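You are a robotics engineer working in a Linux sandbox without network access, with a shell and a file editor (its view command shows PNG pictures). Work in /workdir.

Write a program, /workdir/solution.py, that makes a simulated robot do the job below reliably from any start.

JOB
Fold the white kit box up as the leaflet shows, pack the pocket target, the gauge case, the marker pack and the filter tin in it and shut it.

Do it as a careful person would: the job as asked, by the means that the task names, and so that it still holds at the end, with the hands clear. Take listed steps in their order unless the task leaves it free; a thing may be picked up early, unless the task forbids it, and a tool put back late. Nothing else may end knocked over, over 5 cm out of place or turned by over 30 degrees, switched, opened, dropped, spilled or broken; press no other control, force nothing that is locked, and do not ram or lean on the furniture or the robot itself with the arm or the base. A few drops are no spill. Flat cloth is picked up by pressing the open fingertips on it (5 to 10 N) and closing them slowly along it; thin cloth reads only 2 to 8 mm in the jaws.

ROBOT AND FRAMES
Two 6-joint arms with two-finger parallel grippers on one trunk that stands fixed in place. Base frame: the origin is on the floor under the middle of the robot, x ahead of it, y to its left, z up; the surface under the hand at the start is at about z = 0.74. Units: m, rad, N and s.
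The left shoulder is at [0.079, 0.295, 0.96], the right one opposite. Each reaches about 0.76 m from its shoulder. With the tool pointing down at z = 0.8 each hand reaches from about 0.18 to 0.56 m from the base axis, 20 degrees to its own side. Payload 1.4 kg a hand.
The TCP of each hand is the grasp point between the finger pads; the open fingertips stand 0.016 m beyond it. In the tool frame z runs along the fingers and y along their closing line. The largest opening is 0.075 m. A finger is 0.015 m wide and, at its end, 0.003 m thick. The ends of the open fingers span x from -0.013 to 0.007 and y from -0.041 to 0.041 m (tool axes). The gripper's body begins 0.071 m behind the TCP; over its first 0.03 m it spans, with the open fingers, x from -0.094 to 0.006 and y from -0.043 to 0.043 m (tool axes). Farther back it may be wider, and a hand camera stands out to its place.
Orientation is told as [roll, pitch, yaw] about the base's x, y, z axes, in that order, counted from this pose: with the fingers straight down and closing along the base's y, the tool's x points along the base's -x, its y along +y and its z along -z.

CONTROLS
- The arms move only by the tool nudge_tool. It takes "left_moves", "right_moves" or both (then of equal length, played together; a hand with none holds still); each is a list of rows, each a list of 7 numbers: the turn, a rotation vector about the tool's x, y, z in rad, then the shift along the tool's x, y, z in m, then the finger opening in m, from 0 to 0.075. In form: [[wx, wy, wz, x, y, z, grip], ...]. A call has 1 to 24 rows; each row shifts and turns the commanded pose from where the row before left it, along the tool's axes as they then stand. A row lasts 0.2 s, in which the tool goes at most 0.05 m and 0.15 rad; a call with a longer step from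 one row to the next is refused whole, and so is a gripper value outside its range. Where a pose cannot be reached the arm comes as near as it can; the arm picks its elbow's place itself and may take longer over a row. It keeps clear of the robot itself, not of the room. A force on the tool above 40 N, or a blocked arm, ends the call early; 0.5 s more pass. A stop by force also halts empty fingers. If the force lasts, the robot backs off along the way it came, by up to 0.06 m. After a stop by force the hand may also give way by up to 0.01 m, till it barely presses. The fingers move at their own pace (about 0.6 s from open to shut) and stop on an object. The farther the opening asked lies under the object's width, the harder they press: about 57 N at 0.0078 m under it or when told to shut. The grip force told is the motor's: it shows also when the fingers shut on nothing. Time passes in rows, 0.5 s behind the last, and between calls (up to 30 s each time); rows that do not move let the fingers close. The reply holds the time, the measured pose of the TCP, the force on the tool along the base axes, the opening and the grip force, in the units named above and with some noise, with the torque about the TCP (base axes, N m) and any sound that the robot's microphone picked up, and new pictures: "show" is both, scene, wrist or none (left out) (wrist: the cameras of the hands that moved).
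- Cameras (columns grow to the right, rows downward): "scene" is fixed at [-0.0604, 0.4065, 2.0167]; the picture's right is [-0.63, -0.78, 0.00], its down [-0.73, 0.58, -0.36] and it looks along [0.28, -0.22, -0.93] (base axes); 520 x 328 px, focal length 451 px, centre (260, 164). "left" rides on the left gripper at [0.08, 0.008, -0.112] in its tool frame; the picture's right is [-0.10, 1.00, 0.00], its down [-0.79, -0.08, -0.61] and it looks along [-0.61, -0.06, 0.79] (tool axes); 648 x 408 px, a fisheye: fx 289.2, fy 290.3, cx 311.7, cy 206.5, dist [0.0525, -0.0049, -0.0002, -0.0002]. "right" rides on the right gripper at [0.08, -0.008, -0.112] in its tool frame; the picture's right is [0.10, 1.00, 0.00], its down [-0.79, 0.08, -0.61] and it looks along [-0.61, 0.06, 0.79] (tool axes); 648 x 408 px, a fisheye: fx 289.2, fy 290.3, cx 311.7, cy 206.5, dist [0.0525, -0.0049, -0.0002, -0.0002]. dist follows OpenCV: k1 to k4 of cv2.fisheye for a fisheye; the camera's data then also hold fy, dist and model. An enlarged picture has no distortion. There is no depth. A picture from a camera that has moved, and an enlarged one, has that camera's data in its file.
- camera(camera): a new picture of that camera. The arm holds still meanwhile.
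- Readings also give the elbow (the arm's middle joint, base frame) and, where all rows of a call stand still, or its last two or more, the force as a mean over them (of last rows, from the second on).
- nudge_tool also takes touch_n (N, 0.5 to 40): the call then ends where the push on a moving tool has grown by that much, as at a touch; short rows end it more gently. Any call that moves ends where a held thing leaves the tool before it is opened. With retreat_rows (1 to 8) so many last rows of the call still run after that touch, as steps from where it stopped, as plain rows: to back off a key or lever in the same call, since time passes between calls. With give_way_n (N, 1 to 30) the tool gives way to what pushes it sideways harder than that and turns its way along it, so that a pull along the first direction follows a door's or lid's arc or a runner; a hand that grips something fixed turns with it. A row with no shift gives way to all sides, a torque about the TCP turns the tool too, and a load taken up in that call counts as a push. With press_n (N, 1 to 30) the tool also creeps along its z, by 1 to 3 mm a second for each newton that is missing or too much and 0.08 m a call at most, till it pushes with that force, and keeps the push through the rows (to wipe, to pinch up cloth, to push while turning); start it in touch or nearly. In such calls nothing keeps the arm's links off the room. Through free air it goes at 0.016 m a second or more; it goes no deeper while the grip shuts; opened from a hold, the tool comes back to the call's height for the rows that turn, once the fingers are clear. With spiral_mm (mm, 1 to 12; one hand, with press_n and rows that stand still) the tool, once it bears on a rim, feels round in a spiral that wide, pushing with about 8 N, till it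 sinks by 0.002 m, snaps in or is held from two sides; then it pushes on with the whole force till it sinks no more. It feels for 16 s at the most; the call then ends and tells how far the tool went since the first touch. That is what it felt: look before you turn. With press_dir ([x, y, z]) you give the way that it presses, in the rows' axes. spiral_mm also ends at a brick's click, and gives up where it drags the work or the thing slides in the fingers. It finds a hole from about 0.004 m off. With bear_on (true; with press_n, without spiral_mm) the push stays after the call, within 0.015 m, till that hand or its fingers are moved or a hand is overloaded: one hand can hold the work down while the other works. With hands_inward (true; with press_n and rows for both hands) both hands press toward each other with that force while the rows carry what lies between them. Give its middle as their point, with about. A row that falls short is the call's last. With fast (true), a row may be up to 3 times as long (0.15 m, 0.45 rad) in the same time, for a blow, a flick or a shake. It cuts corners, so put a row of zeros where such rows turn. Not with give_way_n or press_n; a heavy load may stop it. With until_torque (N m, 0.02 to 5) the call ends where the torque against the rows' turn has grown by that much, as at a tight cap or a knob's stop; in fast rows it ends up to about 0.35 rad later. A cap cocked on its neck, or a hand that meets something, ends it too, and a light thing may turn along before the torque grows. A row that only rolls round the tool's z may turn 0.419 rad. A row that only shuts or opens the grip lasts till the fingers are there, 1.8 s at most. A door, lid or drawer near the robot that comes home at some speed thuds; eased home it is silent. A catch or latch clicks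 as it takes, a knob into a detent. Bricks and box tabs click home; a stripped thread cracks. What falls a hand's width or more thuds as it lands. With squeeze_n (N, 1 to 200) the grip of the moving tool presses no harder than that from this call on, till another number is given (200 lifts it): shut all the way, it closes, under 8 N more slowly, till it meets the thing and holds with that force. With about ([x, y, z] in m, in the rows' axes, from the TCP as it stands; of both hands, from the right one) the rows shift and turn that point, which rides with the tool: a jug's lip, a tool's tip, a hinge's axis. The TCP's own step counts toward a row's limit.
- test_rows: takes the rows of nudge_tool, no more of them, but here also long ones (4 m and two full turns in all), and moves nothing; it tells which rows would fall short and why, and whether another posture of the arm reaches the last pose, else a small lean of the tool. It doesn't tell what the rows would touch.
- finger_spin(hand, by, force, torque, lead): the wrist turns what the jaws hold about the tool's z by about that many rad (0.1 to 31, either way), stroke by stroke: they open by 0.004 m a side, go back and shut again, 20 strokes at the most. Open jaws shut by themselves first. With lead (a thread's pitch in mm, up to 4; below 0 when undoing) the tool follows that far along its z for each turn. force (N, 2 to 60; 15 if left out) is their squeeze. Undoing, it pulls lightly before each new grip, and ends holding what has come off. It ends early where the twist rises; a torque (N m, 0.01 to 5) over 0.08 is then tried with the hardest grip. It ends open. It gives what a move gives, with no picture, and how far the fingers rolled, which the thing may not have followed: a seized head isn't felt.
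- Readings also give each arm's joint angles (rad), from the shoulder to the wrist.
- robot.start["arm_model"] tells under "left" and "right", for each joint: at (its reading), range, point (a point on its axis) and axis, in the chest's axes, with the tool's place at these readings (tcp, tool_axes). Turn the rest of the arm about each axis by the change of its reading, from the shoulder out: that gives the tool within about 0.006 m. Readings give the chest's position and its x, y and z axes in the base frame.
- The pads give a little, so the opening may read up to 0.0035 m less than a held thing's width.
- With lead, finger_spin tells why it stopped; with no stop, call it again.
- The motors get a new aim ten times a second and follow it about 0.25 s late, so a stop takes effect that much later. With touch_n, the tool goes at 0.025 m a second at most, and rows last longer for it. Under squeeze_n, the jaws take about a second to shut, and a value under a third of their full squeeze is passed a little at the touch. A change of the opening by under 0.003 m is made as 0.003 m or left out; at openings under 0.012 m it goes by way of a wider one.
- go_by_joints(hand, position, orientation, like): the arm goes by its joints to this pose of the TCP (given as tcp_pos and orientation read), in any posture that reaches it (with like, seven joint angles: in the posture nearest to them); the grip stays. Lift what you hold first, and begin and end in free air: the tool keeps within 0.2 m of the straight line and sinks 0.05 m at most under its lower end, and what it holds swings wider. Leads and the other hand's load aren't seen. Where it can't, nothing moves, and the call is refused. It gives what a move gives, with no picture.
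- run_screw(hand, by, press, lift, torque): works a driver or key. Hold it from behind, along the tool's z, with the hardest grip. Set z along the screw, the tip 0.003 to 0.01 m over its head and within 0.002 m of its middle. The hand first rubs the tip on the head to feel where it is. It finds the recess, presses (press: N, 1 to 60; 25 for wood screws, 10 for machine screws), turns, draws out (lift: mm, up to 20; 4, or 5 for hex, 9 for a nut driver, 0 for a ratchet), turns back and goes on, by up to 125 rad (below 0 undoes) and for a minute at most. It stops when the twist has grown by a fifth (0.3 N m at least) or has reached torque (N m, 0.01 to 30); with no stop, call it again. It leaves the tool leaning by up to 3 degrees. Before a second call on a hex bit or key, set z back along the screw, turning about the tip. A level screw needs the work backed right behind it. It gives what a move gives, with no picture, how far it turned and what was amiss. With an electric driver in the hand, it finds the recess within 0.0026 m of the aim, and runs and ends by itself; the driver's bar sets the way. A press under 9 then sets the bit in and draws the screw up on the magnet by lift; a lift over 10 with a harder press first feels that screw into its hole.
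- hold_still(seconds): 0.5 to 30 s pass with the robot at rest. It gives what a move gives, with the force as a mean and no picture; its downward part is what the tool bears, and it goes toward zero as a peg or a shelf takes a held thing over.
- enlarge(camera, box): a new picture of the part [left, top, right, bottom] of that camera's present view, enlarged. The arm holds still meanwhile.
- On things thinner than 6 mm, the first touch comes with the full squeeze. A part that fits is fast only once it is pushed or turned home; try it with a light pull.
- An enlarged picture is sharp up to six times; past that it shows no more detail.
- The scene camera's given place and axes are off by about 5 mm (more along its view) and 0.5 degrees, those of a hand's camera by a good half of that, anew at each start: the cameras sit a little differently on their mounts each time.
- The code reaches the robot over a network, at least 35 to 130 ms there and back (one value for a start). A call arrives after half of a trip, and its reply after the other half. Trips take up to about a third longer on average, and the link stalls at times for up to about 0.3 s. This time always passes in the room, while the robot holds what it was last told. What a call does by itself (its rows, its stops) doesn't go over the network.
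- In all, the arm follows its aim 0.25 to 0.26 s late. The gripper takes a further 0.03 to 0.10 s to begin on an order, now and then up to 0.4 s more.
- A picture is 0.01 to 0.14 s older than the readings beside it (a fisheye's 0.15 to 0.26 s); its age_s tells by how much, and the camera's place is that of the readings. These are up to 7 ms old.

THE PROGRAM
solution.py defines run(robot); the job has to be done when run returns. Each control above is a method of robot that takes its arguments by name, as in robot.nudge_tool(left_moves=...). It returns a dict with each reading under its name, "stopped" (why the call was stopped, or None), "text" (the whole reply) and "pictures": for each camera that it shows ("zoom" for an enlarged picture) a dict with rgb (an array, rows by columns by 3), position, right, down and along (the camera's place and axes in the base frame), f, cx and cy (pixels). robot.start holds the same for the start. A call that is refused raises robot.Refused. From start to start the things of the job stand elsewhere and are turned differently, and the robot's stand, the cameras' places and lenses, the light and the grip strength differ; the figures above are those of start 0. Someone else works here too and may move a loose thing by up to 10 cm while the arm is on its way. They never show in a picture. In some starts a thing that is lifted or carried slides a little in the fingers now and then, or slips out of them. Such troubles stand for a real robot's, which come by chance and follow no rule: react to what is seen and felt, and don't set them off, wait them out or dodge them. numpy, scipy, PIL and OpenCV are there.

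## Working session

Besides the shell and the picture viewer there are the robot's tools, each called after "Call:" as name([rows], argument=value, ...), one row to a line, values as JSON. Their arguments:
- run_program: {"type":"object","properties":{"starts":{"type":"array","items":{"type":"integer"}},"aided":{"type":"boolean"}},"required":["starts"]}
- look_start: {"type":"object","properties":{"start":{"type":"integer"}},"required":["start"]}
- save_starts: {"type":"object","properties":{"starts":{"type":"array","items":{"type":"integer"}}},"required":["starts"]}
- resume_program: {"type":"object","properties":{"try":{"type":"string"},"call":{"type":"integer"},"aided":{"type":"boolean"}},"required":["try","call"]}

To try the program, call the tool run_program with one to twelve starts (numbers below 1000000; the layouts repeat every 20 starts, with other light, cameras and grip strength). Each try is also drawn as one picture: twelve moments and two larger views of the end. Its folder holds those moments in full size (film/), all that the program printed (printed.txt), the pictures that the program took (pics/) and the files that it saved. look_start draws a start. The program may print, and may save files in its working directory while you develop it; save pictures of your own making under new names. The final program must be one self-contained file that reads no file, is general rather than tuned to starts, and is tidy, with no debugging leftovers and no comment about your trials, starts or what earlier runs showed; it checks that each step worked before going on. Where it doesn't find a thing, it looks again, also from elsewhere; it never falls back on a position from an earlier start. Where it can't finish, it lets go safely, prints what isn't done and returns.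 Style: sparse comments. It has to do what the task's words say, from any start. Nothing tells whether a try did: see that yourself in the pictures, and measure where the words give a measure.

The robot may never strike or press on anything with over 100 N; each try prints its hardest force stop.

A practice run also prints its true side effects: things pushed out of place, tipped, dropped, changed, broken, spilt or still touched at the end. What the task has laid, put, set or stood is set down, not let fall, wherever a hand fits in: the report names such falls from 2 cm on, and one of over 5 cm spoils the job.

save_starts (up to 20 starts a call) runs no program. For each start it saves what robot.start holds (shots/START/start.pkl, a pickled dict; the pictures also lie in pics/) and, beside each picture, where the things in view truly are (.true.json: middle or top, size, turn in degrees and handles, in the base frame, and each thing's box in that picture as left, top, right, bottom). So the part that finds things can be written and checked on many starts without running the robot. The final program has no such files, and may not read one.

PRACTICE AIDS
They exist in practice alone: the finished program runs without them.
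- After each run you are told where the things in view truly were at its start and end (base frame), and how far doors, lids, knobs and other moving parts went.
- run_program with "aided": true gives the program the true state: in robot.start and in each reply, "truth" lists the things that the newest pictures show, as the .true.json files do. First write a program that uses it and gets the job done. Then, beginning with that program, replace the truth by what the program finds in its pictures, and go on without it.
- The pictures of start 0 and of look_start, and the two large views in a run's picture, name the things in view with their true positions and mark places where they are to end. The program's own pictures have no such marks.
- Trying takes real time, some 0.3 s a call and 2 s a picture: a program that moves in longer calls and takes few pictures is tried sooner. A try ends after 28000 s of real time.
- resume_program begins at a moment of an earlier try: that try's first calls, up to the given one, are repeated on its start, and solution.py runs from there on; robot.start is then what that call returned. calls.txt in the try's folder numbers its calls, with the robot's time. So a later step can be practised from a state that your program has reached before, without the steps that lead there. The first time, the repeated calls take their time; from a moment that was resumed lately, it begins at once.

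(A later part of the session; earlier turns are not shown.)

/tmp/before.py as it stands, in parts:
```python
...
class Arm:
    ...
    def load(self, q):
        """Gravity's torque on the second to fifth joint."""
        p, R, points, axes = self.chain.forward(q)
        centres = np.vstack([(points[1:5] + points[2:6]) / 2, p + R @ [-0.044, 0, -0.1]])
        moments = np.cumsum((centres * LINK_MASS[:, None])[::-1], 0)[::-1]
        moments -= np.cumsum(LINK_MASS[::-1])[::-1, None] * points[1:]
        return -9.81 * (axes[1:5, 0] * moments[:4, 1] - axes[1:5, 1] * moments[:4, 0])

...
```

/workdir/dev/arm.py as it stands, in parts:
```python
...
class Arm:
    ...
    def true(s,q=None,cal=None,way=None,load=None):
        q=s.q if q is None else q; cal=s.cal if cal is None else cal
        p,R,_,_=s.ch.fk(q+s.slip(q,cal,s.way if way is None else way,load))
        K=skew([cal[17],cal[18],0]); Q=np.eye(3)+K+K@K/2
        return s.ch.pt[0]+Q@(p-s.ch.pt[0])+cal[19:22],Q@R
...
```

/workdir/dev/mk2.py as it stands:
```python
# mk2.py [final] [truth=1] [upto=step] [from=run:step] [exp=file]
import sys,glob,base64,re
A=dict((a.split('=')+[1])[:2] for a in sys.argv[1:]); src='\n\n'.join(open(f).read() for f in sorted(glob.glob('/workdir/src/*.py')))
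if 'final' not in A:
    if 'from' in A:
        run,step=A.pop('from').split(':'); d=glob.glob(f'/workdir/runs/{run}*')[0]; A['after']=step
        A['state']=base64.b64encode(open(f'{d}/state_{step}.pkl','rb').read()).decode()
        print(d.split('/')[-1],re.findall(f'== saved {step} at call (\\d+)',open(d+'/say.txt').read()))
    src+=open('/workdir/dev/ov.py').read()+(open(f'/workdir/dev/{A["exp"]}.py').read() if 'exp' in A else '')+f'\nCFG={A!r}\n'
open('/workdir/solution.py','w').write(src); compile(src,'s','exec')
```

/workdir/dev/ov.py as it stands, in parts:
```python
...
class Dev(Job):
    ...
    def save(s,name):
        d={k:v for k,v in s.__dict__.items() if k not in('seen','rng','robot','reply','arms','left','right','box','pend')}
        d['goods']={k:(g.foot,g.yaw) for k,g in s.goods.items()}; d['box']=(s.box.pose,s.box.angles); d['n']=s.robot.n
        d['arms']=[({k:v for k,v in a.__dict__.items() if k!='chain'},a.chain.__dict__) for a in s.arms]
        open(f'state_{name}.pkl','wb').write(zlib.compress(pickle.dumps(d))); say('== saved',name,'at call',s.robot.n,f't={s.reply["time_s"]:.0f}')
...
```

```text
Not done: a wing does not stand

start 216: the program ran to its end; ended at 1166 s after 467 calls; force stops 0; side effects: none; picture: runs/122_start216/film.png
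truly, at the start (base frame, m): white kit box middle [0.455, 0.169, 0.741], turned 169.0 degrees; pocket target middle [0.343, -0.234, 0.752], turned -90.0 degrees; white kit box inside top [0.455, 0.168, 0.743], turned 169.0 degrees; gauge case middle [0.343, -0.31, 0.754], turned -90.0 degrees; marker pack middle [0.447, -0.234, 0.753], turned -90.0 degrees; filter tin middle [0.447, -0.31, 0.753], turned -90.0 degrees; white kit box right lid wing middle [0.309, -0.025, 0.741], turned to 0.0 degrees (shut 90.0, open 0.0); white kit box right back ear middle [0.321, 0.084, 0.741], turned to 0.0 degrees (shut 90.0, open 0.0); kit goods tray middle [0.395, -0.272, 0.746], turned -90.0 degrees; white kit box lid middle [0.413, -0.043, 0.741], turned to 0.0 degrees (shut 90.0, open 0.0); white kit box lid flap middle [0.393, -0.142, 0.741], turned to 0.0 degrees (shut 90.0, open 0.0); white kit box back wall middle [0.434, 0.061, 0.741], turned to -0.0 degrees (shut 90.0, open 0.0); white kit box right side middle [0.342, 0.192, 0.741], turned to 0.0 degrees (shut 90.0, open 0.0); white kit box left lid wing middle [0.516, -0.067, 0.741], turned to 0.0 degrees (shut 90.0, open 0.0); white kit box left back ear middle [0.547, 0.039, 0.741], turned to 0.0 degrees (shut 90.0, open 0.0); white kit box right front ear middle [0.364, 0.302, 0.741], turned to -0.0 degrees (shut 90.0, open 0.0)
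truly, at the end (base frame, m): white kit box middle [0.381, 0.071, 0.741], turned -1.0 degrees; white kit box inside top [0.381, 0.073, 0.743], turned -1.0 degrees; kit goods tray middle [0.395, -0.272, 0.746], turned -90.0 degrees; white kit box wall top middle [0.379, -0.012, 0.79], turned to 83.3 degrees (shut 90.0, open 0.0); white kit box front wall middle [0.379, -0.015, 0.766], turned to 89.4 degrees (shut 90.0, open 0.0); white kit box inner wall middle [0.379, -0.008, 0.767], turned to 95.8 degrees (shut 90.0, open 0.0); white kit box lid flap middle [0.379, -0.004, 0.763], turned to 85.0 degrees (shut 90.0, open 0.0); white kit box left side middle [0.29, 0.074, 0.766], turned to 89.6 degrees (shut 90.0, open 0.0); white kit box left lid wing middle [0.296, 0.078, 0.768], turned to 93.4 degrees (shut 90.0, open 0.0); white kit box lid middle [0.382, 0.078, 0.786], turned to 94.7 degrees (shut 90.0, open 0.0); white kit box right side middle [0.473, 0.069, 0.766], turned to 89.7 degrees (shut 90.0, open 0.0); white kit box right lid wing middle [0.467, 0.074, 0.768], turned to 94.3 degrees (shut 90.0, open 0.0); white kit box left back ear middle [0.319, 0.156, 0.766], turned to 89.9 degrees (shut 90.0, open 0.0); white kit box back wall middle [0.384, 0.159, 0.766], turned to 87.6 degrees (shut 90.0, open 0.0)
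truly, parts that move: white kit box right lid wing turns from 90 (shut) to 0 (open) degrees: 0 at the start, 0 to 169.4 on the way, 94.3 at the end; white kit box right back ear turns from 90 (shut) to 0 (open) degrees: 0 at the start, -21.2 to 155 on the way, 89.4 at the end; white kit box lid turns from 90 (shut) to 0 (open) degrees: 0 at the start, -0.6 to 94.8 on the way, 94.7 at the end; white kit box lid flap turns from 90 (shut) to 0 (open) degrees: 0 at the start, -0.1 to 126.9 on the way, 85 at the end; white kit box back wall turns from 90 (shut) to 0 (open) degrees: -0 at the start, -1.1 to 90.5 on the way, 87.6 at the end; white kit box right side turns from 90 (shut) to 0 (open) degrees: 0 at the start, 0 to 145.4 on the way, 89.7 at the end; white kit box left lid wing turns from 90 (shut) to 0 (open) degrees: 0 at the start, 0 to 168.6 on the way, 93.4 at the end; white kit box left back ear turns from 90 (shut) to 0 (open) degrees: 0 at the start, -21.4 to 154.6 on the way, 89.9 at the end

start 217: the program ran to its end; ended at 1201 s after 473 calls; force stops 0; side effects: none; picture: runs/122_start217/film.png
truly, at the start (base frame, m): white kit box middle [0.394, 0.13, 0.741], turned -162.0 degrees; pocket target middle [0.343, -0.284, 0.752], turned -90.0 degrees; white kit box inside top [0.394, 0.128, 0.743], turned -162.0 degrees; gauge case middle [0.343, -0.36, 0.754], turned -90.0 degrees; marker pack middle [0.447, -0.284, 0.753], turned -90.0 degrees; filter tin middle [0.447, -0.36, 0.753], turned -90.0 degrees; white kit box right side middle [0.284, 0.094, 0.741], turned to 0.0 degrees (shut 90.0, open 0.0); white kit box right back ear middle [0.319, -0.011, 0.741], turned to 0.0 degrees (shut 90.0, open 0.0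); white kit box back wall middle [0.428, 0.025, 0.741], turned to -0.0 degrees (shut 90.0, open 0.0); white kit box right front ear middle [0.249, 0.2, 0.741], turned to -0.0 degrees (shut 90.0, open 0.0); white kit box right lid wing middle [0.362, -0.112, 0.741], turned to 0.0 degrees (shut 90.0, open 0.0); kit goods tray middle [0.395, -0.322, 0.746], turned -90.0 degrees; white kit box front wall middle [0.359, 0.235, 0.741], turned to -0.0 degrees (shut 90.0, open 0.0); white kit box lid middle [0.461, -0.076, 0.741], turned to 0.0 degrees (shut 90.0, open 0.0); white kit box wall top middle [0.351, 0.261, 0.741], turned to -0.0 degrees (shut 90.0, open 0.0); white kit box lid flap middle [0.493, -0.172, 0.741], turned to 0.0 degrees (shut 90.0, open 0.0)
truly, at the end (base frame, m): white kit box middle [0.41, 0.063, 0.741], turned 1.0 degrees; white kit box inside top [0.41, 0.065, 0.743], turned 1.0 degrees; kit goods tray middle [0.395, -0.322, 0.746], turned -90.0 degrees; white kit box wall top middle [0.412, -0.02, 0.79], turned to 85.7 degrees (shut 90.0, open 0.0); white kit box front wall middle [0.412, -0.024, 0.766], turned to 89.4 degrees (shut 90.0, open 0.0); white kit box inner wall middle [0.412, -0.017, 0.766], turned to 93.4 degrees (shut 90.0, open 0.0); white kit box lid flap middle [0.412, -0.012, 0.763], turned to 84.9 degrees (shut 90.0, open 0.0); white kit box left side middle [0.319, 0.062, 0.766], turned to 89.6 degrees (shut 90.0, open 0.0); white kit box left lid wing middle [0.324, 0.066, 0.767], turned to 91.7 degrees (shut 90.0, open 0.0); white kit box lid middle [0.41, 0.07, 0.786], turned to 94.8 degrees (shut 90.0, open 0.0); white kit box right lid wing middle [0.495, 0.069, 0.768], turned to 95.8 degrees (shut 90.0, open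 0.0); white kit box right side middle [0.502, 0.065, 0.766], turned to 90.2 degrees (shut 90.0, open 0.0); white kit box left back ear middle [0.344, 0.145, 0.766], turned to 89.6 degrees (shut 90.0, open 0.0)
truly, parts that move: white kit box right side turns from 90 (shut) to 0 (open) degrees: 0 at the start, 0 to 162.7 on the way, 90.2 at the end; white kit box right back ear turns from 90 (shut) to 0 (open) degrees: 0 at the start, -78 to 155.3 on the way, 89.6 at the end; white kit box back wall turns from 90 (shut) to 0 (open) degrees: -0 at the start, -1.7 to 90.5 on the way, 87.5 at the end; white kit box right front ear turns from 90 (shut) to 0 (open) degrees: -0 at the start, -77.7 to 154.6 on the way, 89.6 at the end; white kit box right lid wing turns from 90 (shut) to 0 (open) degrees: 0 at the start, 0 to 172 on the way, 95.8 at the end; white kit box front wall turns from 90 (shut) to 0 (open) degrees: -0 at the start, -0.1 to 90.7 on the way, 89.4 at the end; white kit box lid turns from 90 (shut) to 0 (open) degrees: 0 at the start, -0.7 to 94.8 on the way, 94.8 at the end; white kit box wall top turns from 90 (shut) to 0 (open) degrees: -0 at the start, -0 to 86.9 on the way, 85.7 at the end

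start 218: the program ran to its end; ended at 1635 s after 682 calls; force stops 1, the hardest at 40 N; side effects: none; picture: runs/122_start218/film.png
truly, at the start (base frame, m): white kit box middle [0.349, 0.226, 0.741], turned 177.0 degrees; pocket target middle [0.293, -0.184, 0.752], turned -90.0 degrees; white kit box inside top [0.349, 0.225, 0.743], turned 177.0 degrees; gauge case middle [0.293, -0.26, 0.754], turned -90.0 degrees; marker pack middle [0.397, -0.184, 0.753], turned -90.0 degrees; filter tin middle [0.397, -0.26, 0.753], turned -90.0 degrees; kit goods tray middle [0.345, -0.222, 0.746], turned -90.0 degrees; white kit box right lid wing middle [0.232, 0.013, 0.741], turned to 0.0 degrees (shut 90.0, open 0.0); white kit box lid middle [0.338, 0.01, 0.741], turned to 0.0 degrees (shut 90.0, open 0.0); white kit box right back ear middle [0.228, 0.122, 0.741], turned to 0.0 degrees (shut 90.0, open 0.0); white kit box back wall middle [0.343, 0.116, 0.741], turned to -0.0 degrees (shut 90.0, open 0.0); white kit box lid flap middle [0.332, -0.091, 0.741], turned to 0.0 degrees (shut 90.0, open 0.0); white kit box left lid wing middle [0.443, 0.002, 0.741], turned to 0.0 degrees (shut 90.0, open 0.0); white kit box left back ear middle [0.458, 0.11, 0.741], turned to 0.0 degrees (shut 90.0, open 0.0); white kit box right side middle [0.233, 0.232, 0.741], turned to 0.0 degrees (shut 90.0, open 0.0); white kit box left side middle [0.464, 0.22, 0.741], turned to 0.0 degrees (shut 90.0, open 0.0)
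truly, at the end (base frame, m): white kit box middle [0.382, 0.081, 0.741], turned -2.0 degrees; pocket target middle [0.339, 0.12, 0.751], turned -92.0 degrees; white kit box inside top [0.382, 0.083, 0.743], turned -2.0 degrees; gauge case middle [0.426, 0.119, 0.753], turned -2.0 degrees; kit goods tray middle [0.345, -0.222, 0.746], turned -90.0 degrees; white kit box wall top middle [0.38, -0.002, 0.79], turned to 80.4 degrees (shut 90.0, open 0.0); white kit box front wall middle [0.38, -0.005, 0.766], turned to 89.5 degrees (shut 90.0, open 0.0); white kit box inner wall middle [0.38, 0.002, 0.767], turned to 98.6 degrees (shut 90.0, open 0.0); white kit box lid flap middle [0.38, 0.006, 0.767], turned to 86.1 degrees (shut 90.0, open 0.0); white kit box left side middle [0.291, 0.084, 0.766], turned to 89.6 degrees (shut 90.0, open 0.0); white kit box left lid wing middle [0.296, 0.088, 0.769], turned to 93.1 degrees (shut 90.0, open 0.0); white kit box lid middle [0.382, 0.089, 0.788], turned to 93.6 degrees (shut 90.0, open 0.0); white kit box right lid wing middle [0.468, 0.083, 0.769], turned to 94.2 degrees (shut 90.0, open 0.0); white kit box right side middle [0.474, 0.079, 0.766], turned to 90.3 degrees (shut 90.0, open 0.0); white kit box left back ear middle [0.32, 0.167, 0.766], turned to 89.7 degrees (shut 90.0, open 0.0); white kit box back wall middle [0.385, 0.169, 0.766], turned to 87.5 degrees (shut 90.0, open 0.0)
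truly, parts that move: white kit box right lid wing turns from 90 (shut) to 0 (open) degrees: 0 at the start, 0 to 169.7 on the way, 94.2 at the end; white kit box lid turns from 90 (shut) to 0 (open) degrees: 0 at the start, -0.8 to 94.8 on the way, 93.6 at the end; white kit box right back ear turns from 90 (shut) to 0 (open) degrees: 0 at the start, -51 to 154.6 on the way, 86.1 at the end; white kit box back wall turns from 90 (shut) to 0 (open) degrees: -0 at the start, -0.4 to 90.5 on the way, 87.5 at the end; white kit box lid flap turns from 90 (shut) to 0 (open) degrees: 0 at the start, -0.1 to 128 on the way, 86.1 at the end; white kit box left lid wing turns from 90 (shut) to 0 (open) degrees: 0 at the start, 0 to 166.3 on the way, 93.1 at the end; white kit box left back ear turns from 90 (shut) to 0 (open) degrees: 0 at the start, -75.8 to 155.3 on the way, 89.7 at the end; white kit box right side turns from 90 (shut) to 0 (open) degrees: 0 at the start, 0 to 155.5 on the way, 90.3 at the end

start 219: the program ran to its end; ended at 1210 s after 492 calls; force stops 0; side effects: none; picture: runs/122_start219/film.png
truly, at the start (base frame, m): white kit box middle [0.409, 0.13, 0.741], turned 169.0 degrees; pocket target middle [0.293, -0.284, 0.752], turned -90.0 degrees; white kit box inside top [0.409, 0.128, 0.743], turned 169.0 degrees; gauge case middle [0.293, -0.36, 0.754], turned -90.0 degrees; marker pack middle [0.397, -0.284, 0.753], turned -90.0 degrees; filter tin middle [0.397, -0.36, 0.753], turned -90.0 degrees; white kit box right back ear middle [0.276, 0.043, 0.741], turned to 0.0 degrees (shut 90.0, open 0.0); kit goods tray middle [0.345, -0.322, 0.746], turned -90.0 degrees; white kit box right lid wing middle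 [0.265, -0.066, 0.741], turned to 0.0 degrees (shut 90.0, open 0.0); white kit box back wall middle [0.389, 0.021, 0.741], turned to -0.0 degrees (shut 90.0, open 0.0); white kit box right side middle [0.296, 0.151, 0.741], turned to 0.0 degrees (shut 90.0, open 0.0); white kit box lid flap middle [0.351, -0.182, 0.741], turned to 0.0 degrees (shut 90.0, open 0.0); white kit box lid middle [0.37, -0.083, 0.741], turned to 0.0 degrees (shut 90.0, open 0.0); white kit box right front ear middle [0.316, 0.262, 0.741], turned to -0.0 degrees (shut 90.0, open 0.0); white kit box left back ear middle [0.503, 0.0, 0.741], turned to 0.0 degrees (shut 90.0, open 0.0); white kit box left lid wing middle [0.473, -0.105, 0.741], turned to 0.0 degrees (shut 90.0, open 0.0)
truly, at the end (base frame, m): white kit box middle [0.395, 0.072, 0.741], turned 0.0 degrees; pocket target middle [0.353, 0.106, 0.751], turned -90.0 degrees; white kit box inside top [0.395, 0.074, 0.743], turned 0.0 degrees; kit goods tray middle [0.345, -0.322, 0.746], turned -90.0 degrees; white kit box wall top middle [0.395, -0.012, 0.79], turned to 83.0 degrees (shut 90.0, open 0.0); white kit box front wall middle [0.395, -0.015, 0.766], turned to 89.4 degrees (shut 90.0, open 0.0); white kit box inner wall middle [0.395, -0.008, 0.767], turned to 96.1 degrees (shut 90.0, open 0.0); white kit box lid flap middle [0.395, -0.003, 0.763], turned to 84.9 degrees (shut 90.0, open 0.0); white kit box left side middle [0.303, 0.072, 0.766], turned to 89.6 degrees (shut 90.0, open 0.0); white kit box left lid wing middle [0.31, 0.077, 0.768], turned to 94.4 degrees (shut 90.0, open 0.0); white kit box lid middle [0.395, 0.079, 0.786], turned to 94.8 degrees (shut 90.0, open 0.0); white kit box right lid wing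 middle [0.48, 0.076, 0.768], turned to 95.6 degrees (shut 90.0, open 0.0); white kit box right side middle [0.486, 0.072, 0.766], turned to 90.2 degrees (shut 90.0, open 0.0); kit box leaflet middle [0.669, -0.055, 0.873], turned -94.0 degrees; white kit box left back ear middle [0.331, 0.155, 0.766], turned to 89.6 degrees (shut 90.0, open 0.0)
truly, parts that move: white kit box right back ear turns from 90 (shut) to 0 (open) degrees: 0 at the start, -78.7 to 155.3 on the way, 88.5 at the end; white kit box right lid wing turns from 90 (shut) to 0 (open) degrees: 0 at the start, 0 to 172 on the way, 95.6 at the end; white kit box back wall turns from 90 (shut) to 0 (open) degrees: -0 at the start, -0.9 to 90.5 on the way, 87.5 at the end; white kit box right side turns from 90 (shut) to 0 (open) degrees: 0 at the start, 0 to 162.8 on the way, 90.2 at the end; white kit box lid flap turns from 90 (shut) to 0 (open) degrees: 0 at the start, -0.1 to 128.2 on the way, 84.9 at the end; white kit box lid turns from 90 (shut) to 0 (open) degrees: 0 at the start, -0.5 to 94.8 on the way, 94.8 at the end; white kit box right front ear turns from 90 (shut) to 0 (open) degrees: -0 at the start, -78.3 to 154.9 on the way, 89.6 at the end; white kit box left back ear turns from 90 (shut) to 0 (open) degrees: 0 at the start, -18.8 to 153.1 on the way, 89.6 at the end
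```

View /workdir/runs/122_start211/film.png

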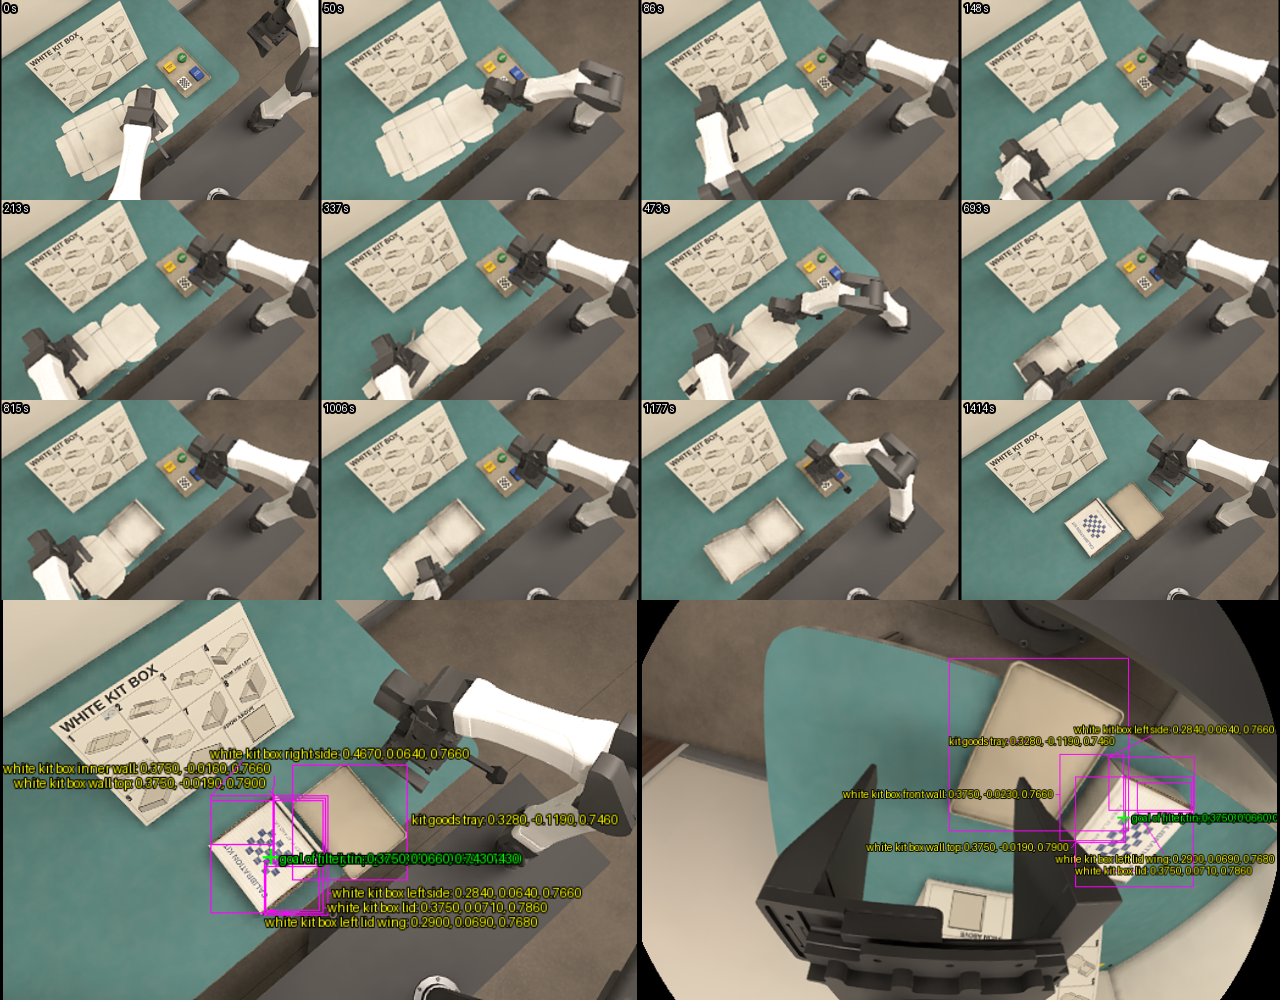

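```bash
cd /workdir/runs; for s in 211 212 215 218; do echo "== $s"; grep -v -E "^[0-9]+ [0-9.]+ s (nudge_tool|go_by_joints|hold_still)$" 122_start$s/calls.txt | head -20; ls 122_start$s/pics | grep png | tr '\n' ' ' | sed 's/.png//g; s/_left/L/g; s/_right/R/g'; echo; done; cat ../dev/ov.py
```

```text
== 211
000L 000R 000_scene 003L 004L 006L 007L 008L 010L 011L 013L 015L 017L 018L 019R 021R 022R 023R 025R 027R 028R 030R 032R 034L 035L 037L 050L 052L 053L 073L 075L 076L 089L 090L 091L 103L 104L 106L 118L 120L 121L 131L 132L 134L 145L 146L 147L 164L 165L 166L 179L 180L 181L 192L 193L 195L 199L 200L 201L 214L 215L 216L 230L 231L 232L 233L 234L 235L 248L 249L 250L 262L 263L 264L 265L 267L 268L 278L 279L 280L 295L 296L 297L 321L 321R 322L 322R 323L 323R 328L 329L 330L 343L 344L 345L 346L 347L 349L 359L 360L 361L 372L 373L 374L 384L 386L 387L 397L 398L 399L 410L 411L 412L 413L 414L 415L 425L 427L 428L 438L 439L 440L 452L 453L 454L 464L 465L 466L 478L 479L 480L 490L 491L 492L 505L 506L 507L 508L 509L 510L 531R 532R 533R 534R 535R 536R 539R 540R 548R 549R 550R 551R 554R 555R 562R 563R 564R 568R 569R 571R 572R 573R 574R 577R 578R 585R 586R 587R 590R 591R 599R 600R 601R 602R 603R 604R 639R 640R 641R 
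== 212
000L 000R 000_scene 003L 004L 006L 007L 008L 010L 011L 013L 015L 017L 018L 019R 021R 022R 023R 025R 027R 028R 030R 032R 034L 035L 037L 050L 052L 053L 071L 073L 074L 088L 089L 091L 103L 104L 105L 117L 118L 120L 134L 135L 136L 149L 150L 152L 156L 157L 159L 172L 173L 174L 187L 188L 189L 190L 191L 193L 205L 206L 207L 220L 221L 222L 223L 224L 225L 236L 237L 238L 253L 254L 255L 280L 280R 281L 281R 282L 282R 287L 288L 290L 303L 304L 305L 306L 307L 308L 319L 320L 321L 332L 333L 334L 343L 344L 345L 357L 358L 359L 360L 361L 362L 373L 374L 375L 388L 389L 390L 391L 392L 393L 403L 404L 405L 417L 418L 419L 420L 421L 422L 423L 425L 426L 427L 428L 429L 430L 431L 432L 433L 434L 435L 436L 437L 438L 440L 441L 442L 443L 444L 445L 446L 447L 448L 449L 450L 451L 452L 453L 454L 465L 466L 467L 475L 476L 477L 488L 489L 490L 501L 502L 503L 514L 515L 516L 528L 529L 530L 531L 532L 533L 554R 555R 556R 557R 558R 559R 563R 564R 571R 572R 573R 574R 577R 585R 586R 587R 588R 592R 600R 601R 602R 603R 606R 614R 615R 616R 617R 620R 629R 630R 631R 632R 635R 643R 644R 645R 646R 649R 657R 658R 659R 661R 664R 672R 673R 674R 675R 678R 686R 687R 688R 689R 692R 701R 702R 703R 704R 707R 715R 716R 717R 718R 721R 729R 730R 731R 732R 736R 
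== 215
000L 000R 000_scene 003L 004L 006L 007L 008L 010L 011L 013L 015L 017L 018L 019R 021R 022R 023R 025R 027R 028R 030R 032R 034L 035L 037L 050L 052L 053L 073L 075L 076L 088L 090L 091L 102L 103L 104L 116L 117L 119L 131L 132L 134L 145L 146L 148L 161L 162L 164L 176L 177L 179L 190L 191L 192L 197L 198L 199L 211L 212L 213L 226L 227L 228L 229L 230L 231L 244L 245L 246L 258L 259L 260L 261L 263L 264L 274L 275L 277L 293L 294L 295L 317L 317R 318L 318R 319L 319R 324L 326L 327L 340L 341L 342L 343L 344L 345L 356L 357L 358L 369L 370L 372L 382L 383L 384L 395L 396L 397L 407L 408L 409L 420L 421L 422L 432L 433L 434L 445L 446L 447L 457L 458L 459L 470L 471L 472L 482L 483L 484L 495L 496L 497L 507L 508L 509L 520L 521L 522L 532L 533L 534L 544L 546L 547L 557L 558L 559L 569L 570L 571L 582L 583L 584L 594L 595L 596L 606L 608L 609L 619L 620L 621L 631L 632L 633L 644L 645L 646L 656L 657L 658L 
== 218
000L 000R 000_scene 003L 004L 006L 007L 008L 010L 011L 013L 015L 017L 018L 019R 021R 022R 023R 025R 027R 028R 030R 032R 034L 035L 037L 050L 052L 053L 066L 067L 069L 081L 082L 084L 096L 097L 099L 111L 112L 113L 125L 126L 127L 140L 141L 142L 154L 155L 156L 167L 169L 170L 185L 187L 188L 200L 201L 202L 219L 220L 221L 233L 234L 235L 246L 247L 248L 258L 259L 260L 271L 272L 273L 286L 288L 289L 300L 301L 302L 312L 313L 315L 319L 320L 321L 333L 334L 335L 347L 348L 349L 350L 352L 353L 364L 366L 367L 379L 380L 381L 382L 383L 384L 394L 396L 397L 407L 408L 409L 424L 425L 426L 450L 450R 451L 451R 452L 452R 457L 458L 459L 472L 473L 474L 475L 476L 477L 488L 489L 490L 500L 501L 502L 516L 517L 518L 528L 529L 530L 542L 543L 544L 554L 555L 556L 568L 569L 570L 580L 581L 582L 595L 596L 597L 598L 599L 600L 601L 602L 603L 613L 614L 615L 636R 637R 638R 639R 640R 641R 645R 646R 653R 654R 655R 658R 659R 667R 668R 669R 672R 675R 676R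 677R 680R 681R 688R 689R 690R 693R 694R 701R 702R 703R 704R 706R 707R 741R 742R 743R 


# ======== development overlay
import pickle,sys,base64,traceback,time,zlib
LOG=[]
SHORT={'right side':'sideR','left side':'sideL','right front ear':'fearR','left front ear':'fearL','right back ear':'bearR','left back ear':'bearL','front wall':'front','wall top':'top','inner wall':'inner','back wall':'back','lid':'lid','lid flap':'flap','right lid wing':'wingR','left lid wing':'wingL'}
GOODN=('pocket target','gauge case','marker pack','filter tin')
def say(*a): LOG.append(dict(tag='say',t=' '.join(str(np.round(x,1)) if isinstance(x,(np.ndarray,float)) else str(x) for x in a)))
def I(v): return '['+' '.join(f'{x:.0f}' for x in v)+']'
def felt(a):
    p,R,P,A=a.chain.forward(a.q); lag=a.friction(a.q)
    return np.linalg.lstsq(np.cross(A,p+R@TIP-P)/(STIFFNESS*lag)[:,None],(a.asked-a.q)/lag-a.lead,rcond=None)[0]
class Spy:
    def __init__(s,robot): s._r=robot; s.start=robot.start; s.Refused=robot.Refused; s.n=0
    def __getattr__(s,name):
        def f(**k):
            r=getattr(s._r,name)(**k); s.n+=1
            return r
        return f
def where():
    f=sys._getframe(2); out=[]
    while f:
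        if f.f_code.co_name not in ('call','play','line','repeat','run','<module>','look','estimate','<lambda>','views','main') and 'solution' in f.f_code.co_filename: out.append(f.f_code.co_name)
        f=f.f_back
    return '.'.join(out[:2][::-1])
class Dev(Job):
    T=None
    def note_truth(s,r):
        if s.T is None: s.T=dict(ang={},goods={},box=None,boff=np.zeros(3),tilt=0)
        T=s.T; ch=[]
        for t in r.get('truth',[]):
            k=SHORT.get(t['name'][14:])
            if k and 'now' in t:
                if abs(t['now']-T.setdefault('shown',{}).get(k,0))>1.5: T['shown'][k]=t['now']; ch.append(f'{k}={t["now"]:.0f}')
                T['ang'][k]=t['now']
            elif t['name']=='white kit box':
                b=np.r_[t['centre'][:2],t['yaw']]
                if T['box'] is None or norm((b-T.get('sb',b))[:2])>.0015 or abs(wrap(b[2]-T.get('sb',b)[2]))>1.5 or abs(t.get('tilt',0)-T['tilt'])>1: ch.append(f'BOX{I(b*[1e3,1e3,1])}'+(f't{t["tilt"]}' if t.get('tilt') else '')); T['sb']=b
                T['box']=b; T['tilt']=t.get('tilt',0)
            elif t['name'] in GOODN:
                g=np.r_[t['centre'],t.get('yaw',0),t.get('tilt',0)]; o=T['goods'].get(t['name'])
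                if o is not None and norm((g-o)[:3])>.002: ch.append(t['name'][:5]+I(g*[1e3,1e3,1e3,1,1]))
                T['goods'][t['name']]=g
        return ' '.join(ch)
    def call(s,control,**k):
        if not hasattr(s,'rng'): s.rng=np.random.default_rng(int(CFG.get('seed',0))+int(1e4*abs(sum(s.robot.start['right_tcp_pos']))))
        try:
            mv=[a for a in s.arms if a.name+'_moves' in k]; w=where()
            pr=float(CFG.get('chaos',0))*(8 if re.search('roll_in|seat_tabs|lower_lid|tuck_flap|lift_lid|raise_front',w) else 1)*(s.robot.n>24)
            if CFG.get('only'): pr=float(CFG['chaos'])*bool(re.search(CFG['only'].replace(',','|'),w))*(getattr(s,'nch',0)<int(CFG.get('nch',1)))
            if mv and 'show' not in k and s.rng.random()<pr and not w.startswith('recover'):
                s.nch=getattr(s,'nch',0)+1; n=s.rng.integers(1,len(k[mv[0].name+'_moves'])+1); k=dict(k); cmd={a:a.command for a in s.arms}; G={a:a.grip for a in s.arms}
                for a in mv:
                    k[a.name+'_moves']=k[a.name+'_moves'][:n]; p,R=a.command
                    for m in k[a.name+'_moves']: p,R=p+R@m[3:6],R@matrix(m[:3])
                    cmd[a]=p,R; G[a]=m[6]
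                r=Job.call(s,control,**k); rows={}
                for a in s.arms:
                    (p,R),(q,Q)=cmd[a],read_pose(r,a.name); rows[a.name+'_moves']=[]
                    for f in (.5,1):
                        d,w_=R.T@(q-p)*f,rotvec(R.T@Q)*f; d*=min(1,.049/max(norm(d),1e-9)); w_*=min(1,.148/max(norm(w_),1e-9))
                        rows[a.name+'_moves'].append([*map(float,w_),*map(float,d),float(np.clip(G[a],0,OPEN))]); p,R=p+R@d,R@matrix(w_)
                s.note_truth(r); keep={a.name+x:r[a.name+x] for a in s.arms for x in('_tcp_pos','_orientation')}
                r=Job.call(s,control,**rows); r=s.reply={**r,**keep,'stopped':r['stopped'] or f'stopped in row {n}: CHAOS'}
            else: r=Job.call(s,control,**k)
        except Fault as e: say('REFUSED',control,e); raise
        s.pend=(where(),[a for a in s.arms if a.name+'_moves' in k],s.note_truth(r),control)
        if control!='nudge_tool': s.trace()
        return r
    def trace(s):
        if not getattr(s,'pend',None): return
        w,arms,ch,control=s.pend; s.pend=None; r=s.reply; b=s.box or Box([0,0,0]); t=f'  {s.robot.n} {w}'
        for a in arms:
            (p,R),(q,Q)=a.tip(),a.aim(); t+=f' {a.name[0].upper()}{I(b.local(p))} e{I((p-q)@b.R/MM)} F{I(felt(a)@b.R)} w{I(np.degrees(rotvec(R@Q.T)@b.R))} o{a.opening/MM:.1f}/{a.squeeze:.0f}'
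        bad=r['stopped'] or next((x for x in r['text'].split('\n') if 'out of reach' in x),'')
        t+=''.join(' ## '+x for x in r['text'].split('\n') if not re.match(r'(time_s|left_|right_|chest |stops so far|stopped|heard|(left|right) joints allow|picture)',x) and x.strip())[:200]
        say(t,ch,r.get('heard') or '',('!! '+bad[:150]) if bad else '')
    def play(s,*a,**k):
        try: Job.play(s,*a,**k)
        finally: s.trace()
    def line(s,arm,wp,*a,**k):
        fr=sys._getframe(1)
        if CFG.get('drop') and s.taken_from and fr.f_code.co_name=='put' and k.get('step')==.025 and fr.f_locals['name'] not in s.__dict__.setdefault('dropped',[]) and s.rng.random()<float(CFG['drop']):
            s.dropped.append(fr.f_locals['name']); X=s.box.local(wp[-1][0])[0]; Y=s.rng.uniform(*eval(CFG.get('ys','-100,-62'))); Q=wp[-1][1]
            rows=arm.plan(wp,step=.025,rest=3); i=next(i for i,r in enumerate(rows) if s.box.local(arm.true_pose(arm.state(r[0]),arm.errors)[0])[1]>Y)
            s.play({arm:[(q,g if j<i else .06,F) for j,(q,g,F) in enumerate(rows[:i+2]+rows[i+1:i+2]*3)]},loose=True); s.set_grip(arm,0,rest=4,loose=True); raise Fault(f'DROP {Y:.0f}')
        return Job.line(s,arm,wp,*a,**k)
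    def recover(s,fault):
        say('FAULT',s.robot.n,where(),str(fault)[:200],[f.name for f in traceback.extract_tb(fault.__traceback__)][1:5]); Job.recover(s,fault)
        s.nf=getattr(s,'nf',0)+1
        if s.nf==int(CFG.get('strict',99)): raise Unfinished('strict')
    def repeat(s,what,times,*a): return Job.repeat(s,what,min(times,int(CFG.get('times',99))),*a)
    def view(s,arm,*a,**k):
        v=Job.view(s,arm,*a,**k); c=s.reply['pictures'][arm.name]
        v.id=len(LOG); LOG.append(dict(tag='view',n=s.robot.n,where=where(),arm=arm.name,pic={**c,'rgb':cv2.imencode('.jpg',c['rgb'],[cv2.IMWRITE_JPEG_QUALITY,95])[1]},eye=v.eye,axes=v.axes,tip=arm.tip(),opening=arm.opening,T=pickle.loads(pickle.dumps(s.T))))
        return v
    def true_box(s): return Box(s.T['box']+s.T['boff'],s.T['ang'])
    def estimate(s,views,*a,**k):
        e=dict(tag='look',n=s.robot.n,where=where(),ids=[v.id for v in views],args=a,kw=k,prior=(s.box.pose,s.box.angles),T=pickle.loads(pickle.dumps(s.T))); LOG.append(e)
        aided=s.T['box'] is not None
        if CFG.get('truth'): b=s.true_box(); msg=''
        else:
            t0=time.time(); b=Job.estimate(s,views,*a,**k); msg=f'{time.time()-t0:.1f}s'
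            if b is None: say('look',s.robot.n,e['where'],'NOT FOUND'); return b
            if aided:
                t=s.true_box(); d=b.pose-t.pose; d[2]=wrap(d[2])
                msg+=f' ERR {I(d*[1e3,1e3,1])} '+' '.join(f'{n}{b[n]-t[n]:+.0f}' for n in NAMES[1:] if abs(b[n]-t[n])>3)
        e['got']=(b.pose,b.angles)
        say('look',s.robot.n,e['where'],I(b.pose*[1e3,1e3,1]),' '.join(f'{n}={b[n]:.0f}' for n in NAMES[1:] if abs(b[n]-s.box[n])>2.5),msg)
        return b
    def spy(s,view,name,*more):
        if CFG.get('truth'):
            for k,g in s.T['goods'].items(): s.goods[k]=Good(k,np.r_[g[:2]+s.T['boff'][:2],g[2]-GOODS[k][0][2]/2e3],g[3]+90)
            return s.goods.get(name)
        g=Job.spy(s,view,name,*more); msg=''
        if g and name in s.T['goods']:
            t=s.T['goods'][name]; msg=f'ERR {I((g.foot+UP*g.size[2]/2-t[:3]-np.r_[s.T["boff"][:2],0])*1e3)} {(g.yaw-t[3]+45)%90-45:.0f}'
        if name: say('spy',s.robot.n,name[:6],(I(g.foot*1e3),g.yaw) if g else None,msg)
        return g
    def map_table(s,views):
        Job.map_table(s,views)
        if s.T['box'] is not None: s.T['boff']=s.box.pose-s.T['box']; s.T['boff'][2]=wrap(s.T['boff'][2])
        LOG.append(dict(tag='map',room=s.room,box=s.box.pose)); say('edge',s.table_edge*1e3,'boff',s.T['boff']*[1e3,1e3,1])
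    def save(s,name):
        d={k:v for k,v in s.__dict__.items() if k not in('seen','rng','robot','reply','arms','left','right','box','pend')}
        d['goods']={k:(g.foot,g.yaw) for k,g in s.goods.items()}; d['box']=(s.box.pose,s.box.angles); d['n']=s.robot.n
        d['arms']=[({k:v for k,v in a.__dict__.items() if k!='chain'},a.chain.__dict__) for a in s.arms]
        open(f'state_{name}.pkl','wb').write(zlib.compress(pickle.dumps(d))); say('== saved',name,'at call',s.robot.n,f't={s.reply["time_s"]:.0f}')
def restore(blob,spy):
    d=pickle.loads(zlib.decompress(blob)); s=Dev.__new__(Dev); s.robot=spy; s.reply=spy.start; spy.n=d.pop('n'); arms=[]
    for ad,cd in d.pop('arms'):
        a=Arm.__new__(Arm); a.droop=0.; a.__dict__.update(ad); a.chain=Chain.__new__(Chain); a.chain.__dict__.update(cd); arms.append(a)
    s.__dict__.update(d); s.box=Box(*s.box); s.taken_from=s.set_down=None; s.looked=None; s.too_flat=12; s.setbacks=0; s.seatings=0; s.nf=0; s.goods={k:Good(k,*g) for k,g in d.get('goods',{}).items()}; s.arms=tuple(arms); s.left,s.right=arms
    return s
def run(robot):
    np.set_printoptions(suppress=True); spy=Spy(robot); names=[f.__name__ for f in Job.STEPS]
    if CFG.get('state'): s=restore(base64.b64decode(CFG['state']),spy)
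    else: s=Dev(spy); s.note_truth(robot.start)
    try:
        if 'main' in globals() and CFG.get('state'): main(s)
        else:
            for n in names[names.index(CFG['after'])+1 if CFG.get('after') else 0:names.index(CFG.get('upto','shut'))+1]:
                getattr(s,n)(); s.save(n)
            if 'main' in globals(): main(s)
        say('END ok',' '.join(f'{k}={v:.0f}' for k,v in s.T['ang'].items()))
    except (Fault,Unfinished) as e:
        say('END FAILED',s.robot.n,repr(e)[:200],[f.name for f in traceback.extract_tb(e.__traceback__)][1:6])
        Job.recover(s,e); print('Not done:',e)
    except Exception: say('END CRASH',traceback.format_exc()[-700:])
    pickle.dump(LOG,open('log.pkl','wb')); open('say.txt','w').write('\n'.join(e['t'] for e in LOG if e['tag']=='say')+'\n')
```

```bash
cd /workdir/dev; cat > pics.py <<'E'
import sys,glob,os
from PIL import Image,ImageDraw
d=glob.glob(f'/workdir/runs/{sys.argv[1]}')[0]; ns=sys.argv[3:]; cols=int(sys.argv[2])
W=1296//cols; H=W*408//648
S=Image.new('RGB',(W*cols,H*((len(ns)+cols-1)//cols)))
for i,n in enumerate(ns):
    f=glob.glob(f'{d}/pics/{int(n):03d}_*.png')[0]; im=Image.open(f).convert('RGB').resize((W,H),Image.LANCZOS)
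    ImageDraw.Draw(im).text((3,3),n,fill='red'); S.paste(im,((i%cols)*W,(i//cols)*H))
S.save('/tmp/p.png')
E
python3 pics.py 122_start211 4 539 540 548 551 554 555 562 564 568 569 571 574 577 578 585 590
```

```text
(no output)
```

View /tmp/p.png

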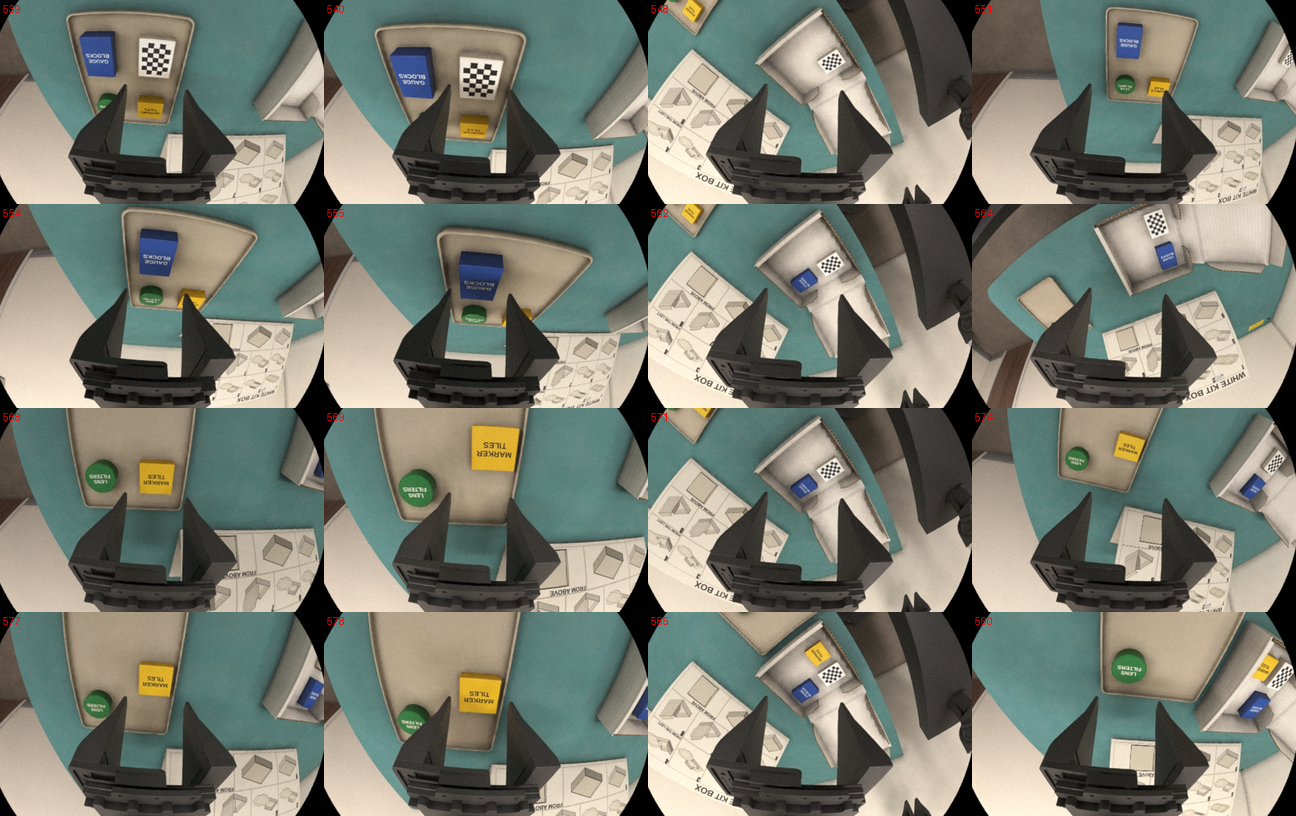

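```bash
cd /workdir/dev; python3 pics.py 122_start215 3 395 407 420 432 445 457 ; grep -h -E "^ +(37[6-9]|38[0-9]|39[0-9]) |FAULT" ../runs/120_start172/say.txt | cut -c1-330; python3 - <<'E'
import json,glob
f=glob.glob('/workdir/shots/*/pics/*scene*.true.json') or glob.glob('/workdir/shots/*/*.true.json')
for t in json.load(open(f[0])):
    if 'white' not in t['name']: print(t)
E
```

```text
FAULT 50 sides stopped in row 6 (left hand): the arm was blocked (hand on something outside); the commanded pose is now the measured one ['side', 'flatten', 'line', 'line']
  376 view.swing R[-27 -61 220] e[1 -2 -1] F[-0 0 1] w[-0 0 -0] o75.1/0   
  377 view.swing R[-30 -57 220] e[-2 2 -1] F[0 0 -1] w[0 1 0] o75.1/0   
  378 view.swing R[-98 -399 148] e[0 -1 -2] F[-0 1 2] w[-1 0 0] o75.1/0   
  379 reach_for.swing   
  380 reach_for.swing R[-98 -397 88] e[-2 1 -1] F[0 -0 1] w[-0 0 0] o75.1/0   
  381 put.reach_for R[-97 -397 74] e[-0 0 0] F[0 0 -0] w[-0 -0 0] o75.1/0   
  382 put.reach_for R[-98 -398 62] e[-0 -1 0] F[0 0 0] w[0 -0 -0] o75.1/0 ## right hand out of reach, approached as far as the arm can: row 10 (row 10: the arm would meet the robot's body; short by 0.002 m and 0.087 rad)   !! right hand out of reach, approached as far as the arm can: row 10 (row 10: the arm would meet the robot'
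FAULT 382 pack right hand out of reach, approached as far as the arm can: row 10 (row 10: the arm would meet the robot's body; short by 0.002 m and 0.087 rad) ['put', 'reach_for', 'line', 'line']
  383 release.rise L[-93 438 273] e[-0 -0 0] F[0 -0 0] w[0 0 -0] o50.2/0   
  384 park.swing   
  385 park.swing L[-93 438 258] e[-0 0 -2] F[0 -0 1] w[-0 0 -0] o50.2/0   
  386 release.set_grip R[-99 -398 62] e[-0 -1 -0] F[-0 -0 0] w[0 0 -0] o75.1/0   
  387 release.rise R[-125 -416 123] e[1 2 1] F[-0 -0 -0] w[-1 -0 0] o75.1/0   
  388 view.swing   
  389 view.swing R[-41 -75 219] e[1 -1 -3] F[-0 -0 2] w[-0 0 -0] o75.1/0   
  390 view.swing R[-27 -60 220] e[1 -1 -2] F[0 0 -0] w[-0 0 -0] o75.1/0   
  391 view.swing R[-29 -59 220] e[-1 1 -2] F[-0 -0 -0] w[-0 0 -0] o75.1/0   
  392 view.swing R[-100 -399 149] e[-2 -0 -1] F[0 0 0] w[-1 0 0] o75.1/0   
  393 reach_for.swing   
  394 reach_for.swing R[-97 -399 88] e[-1 -1 -0] F[-0 0 0] w[-0 -0 -0] o75.1/0   
  395 put.reach_for R[-98 -398 73] e[-1 -0 -0] F[0 -0 -1] w[-0 0 -0] o75.1/0   
  396 put.reach_for R[-98 -396 37] e[-1 -0 0] F[0 -0 -1] w[0 0 -0] o75.1/0   
  397 pack.put R[-98 -396 10] e[-1 -1 1] F[0 -0 -1] w[0 0 -0] o75.1/0   
  398 put.set_grip R[-99 -396 10] e[-2 -1 1] F[0 -0 -1] w[0 0 -0] o61.8/26   Traceback (most recent call last):
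  File "<stdin>", line 4, in <module>
TypeError: string indices must be integers, not 'str'
```

View /tmp/p.png

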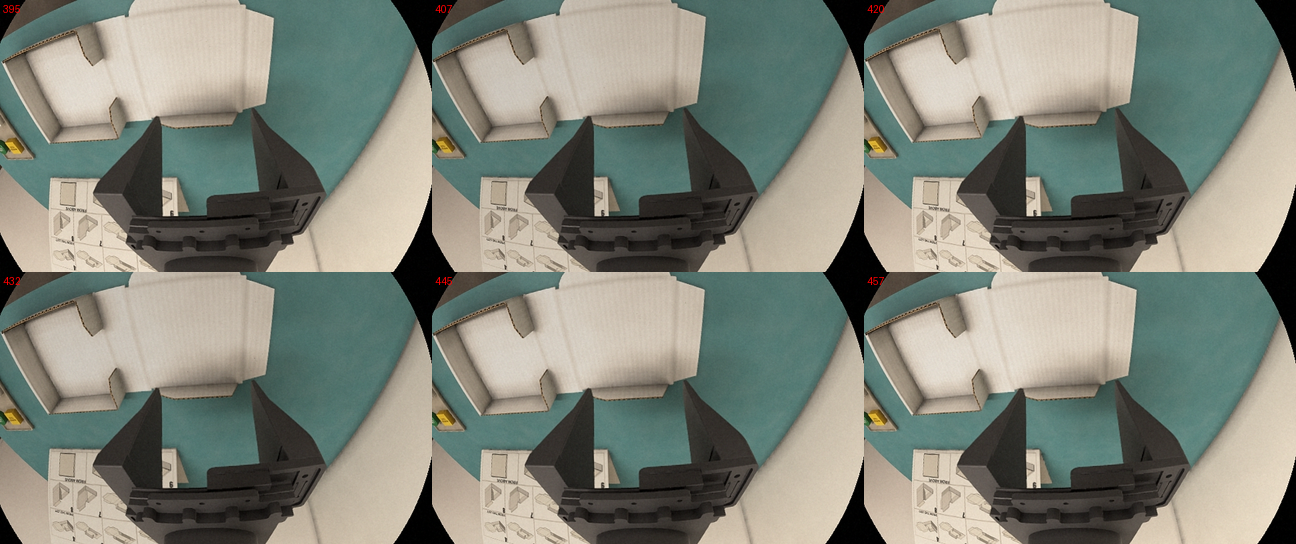

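```bash
cd /workdir/dev; python3 mk2.py strict=25; python3 - <<'E'
import json,glob
f=glob.glob('/workdir/shots/*/pics/*scene*.true.json') or glob.glob('/workdir/shots/*/*.true.json')
d=json.load(open(f[0])); print(list(d))
for k,v in d.items():
    if isinstance(v,list):
        for t in v:
            if isinstance(t,dict) and 'white' not in t['name']: print(t)
E
```

```text
['time_s', 'things']
{'name': 'pocket target', 'centre': [0.392, -0.186, 0.752], 'size': [0.044, 0.058, 0.016], 'yaw': -89.0, 'tilt': 0, 'foot_top_z': [0.744, 0.76], 'box': [270, 125, 293, 146]}
{'name': 'gauge case', 'centre': [0.393, -0.262, 0.754], 'size': [0.042, 0.062, 0.02], 'yaw': -89.0, 'tilt': 0, 'foot_top_z': [0.744, 0.764], 'box': [284, 108, 307, 129]}
{'name': 'marker pack', 'centre': [0.496, -0.185, 0.753], 'size': [0.044, 0.044, 0.018], 'yaw': -89.0, 'tilt': 0, 'foot_top_z': [0.744, 0.762], 'box': [248, 108, 266, 127]}
{'name': 'filter tin', 'centre': [0.497, -0.261, 0.753], 'size': [0.045, 0.045, 0.019], 'yaw': -89.0, 'tilt': 0, 'foot_top_z': [0.744, 0.763], 'box': [264, 94, 278, 109]}
```

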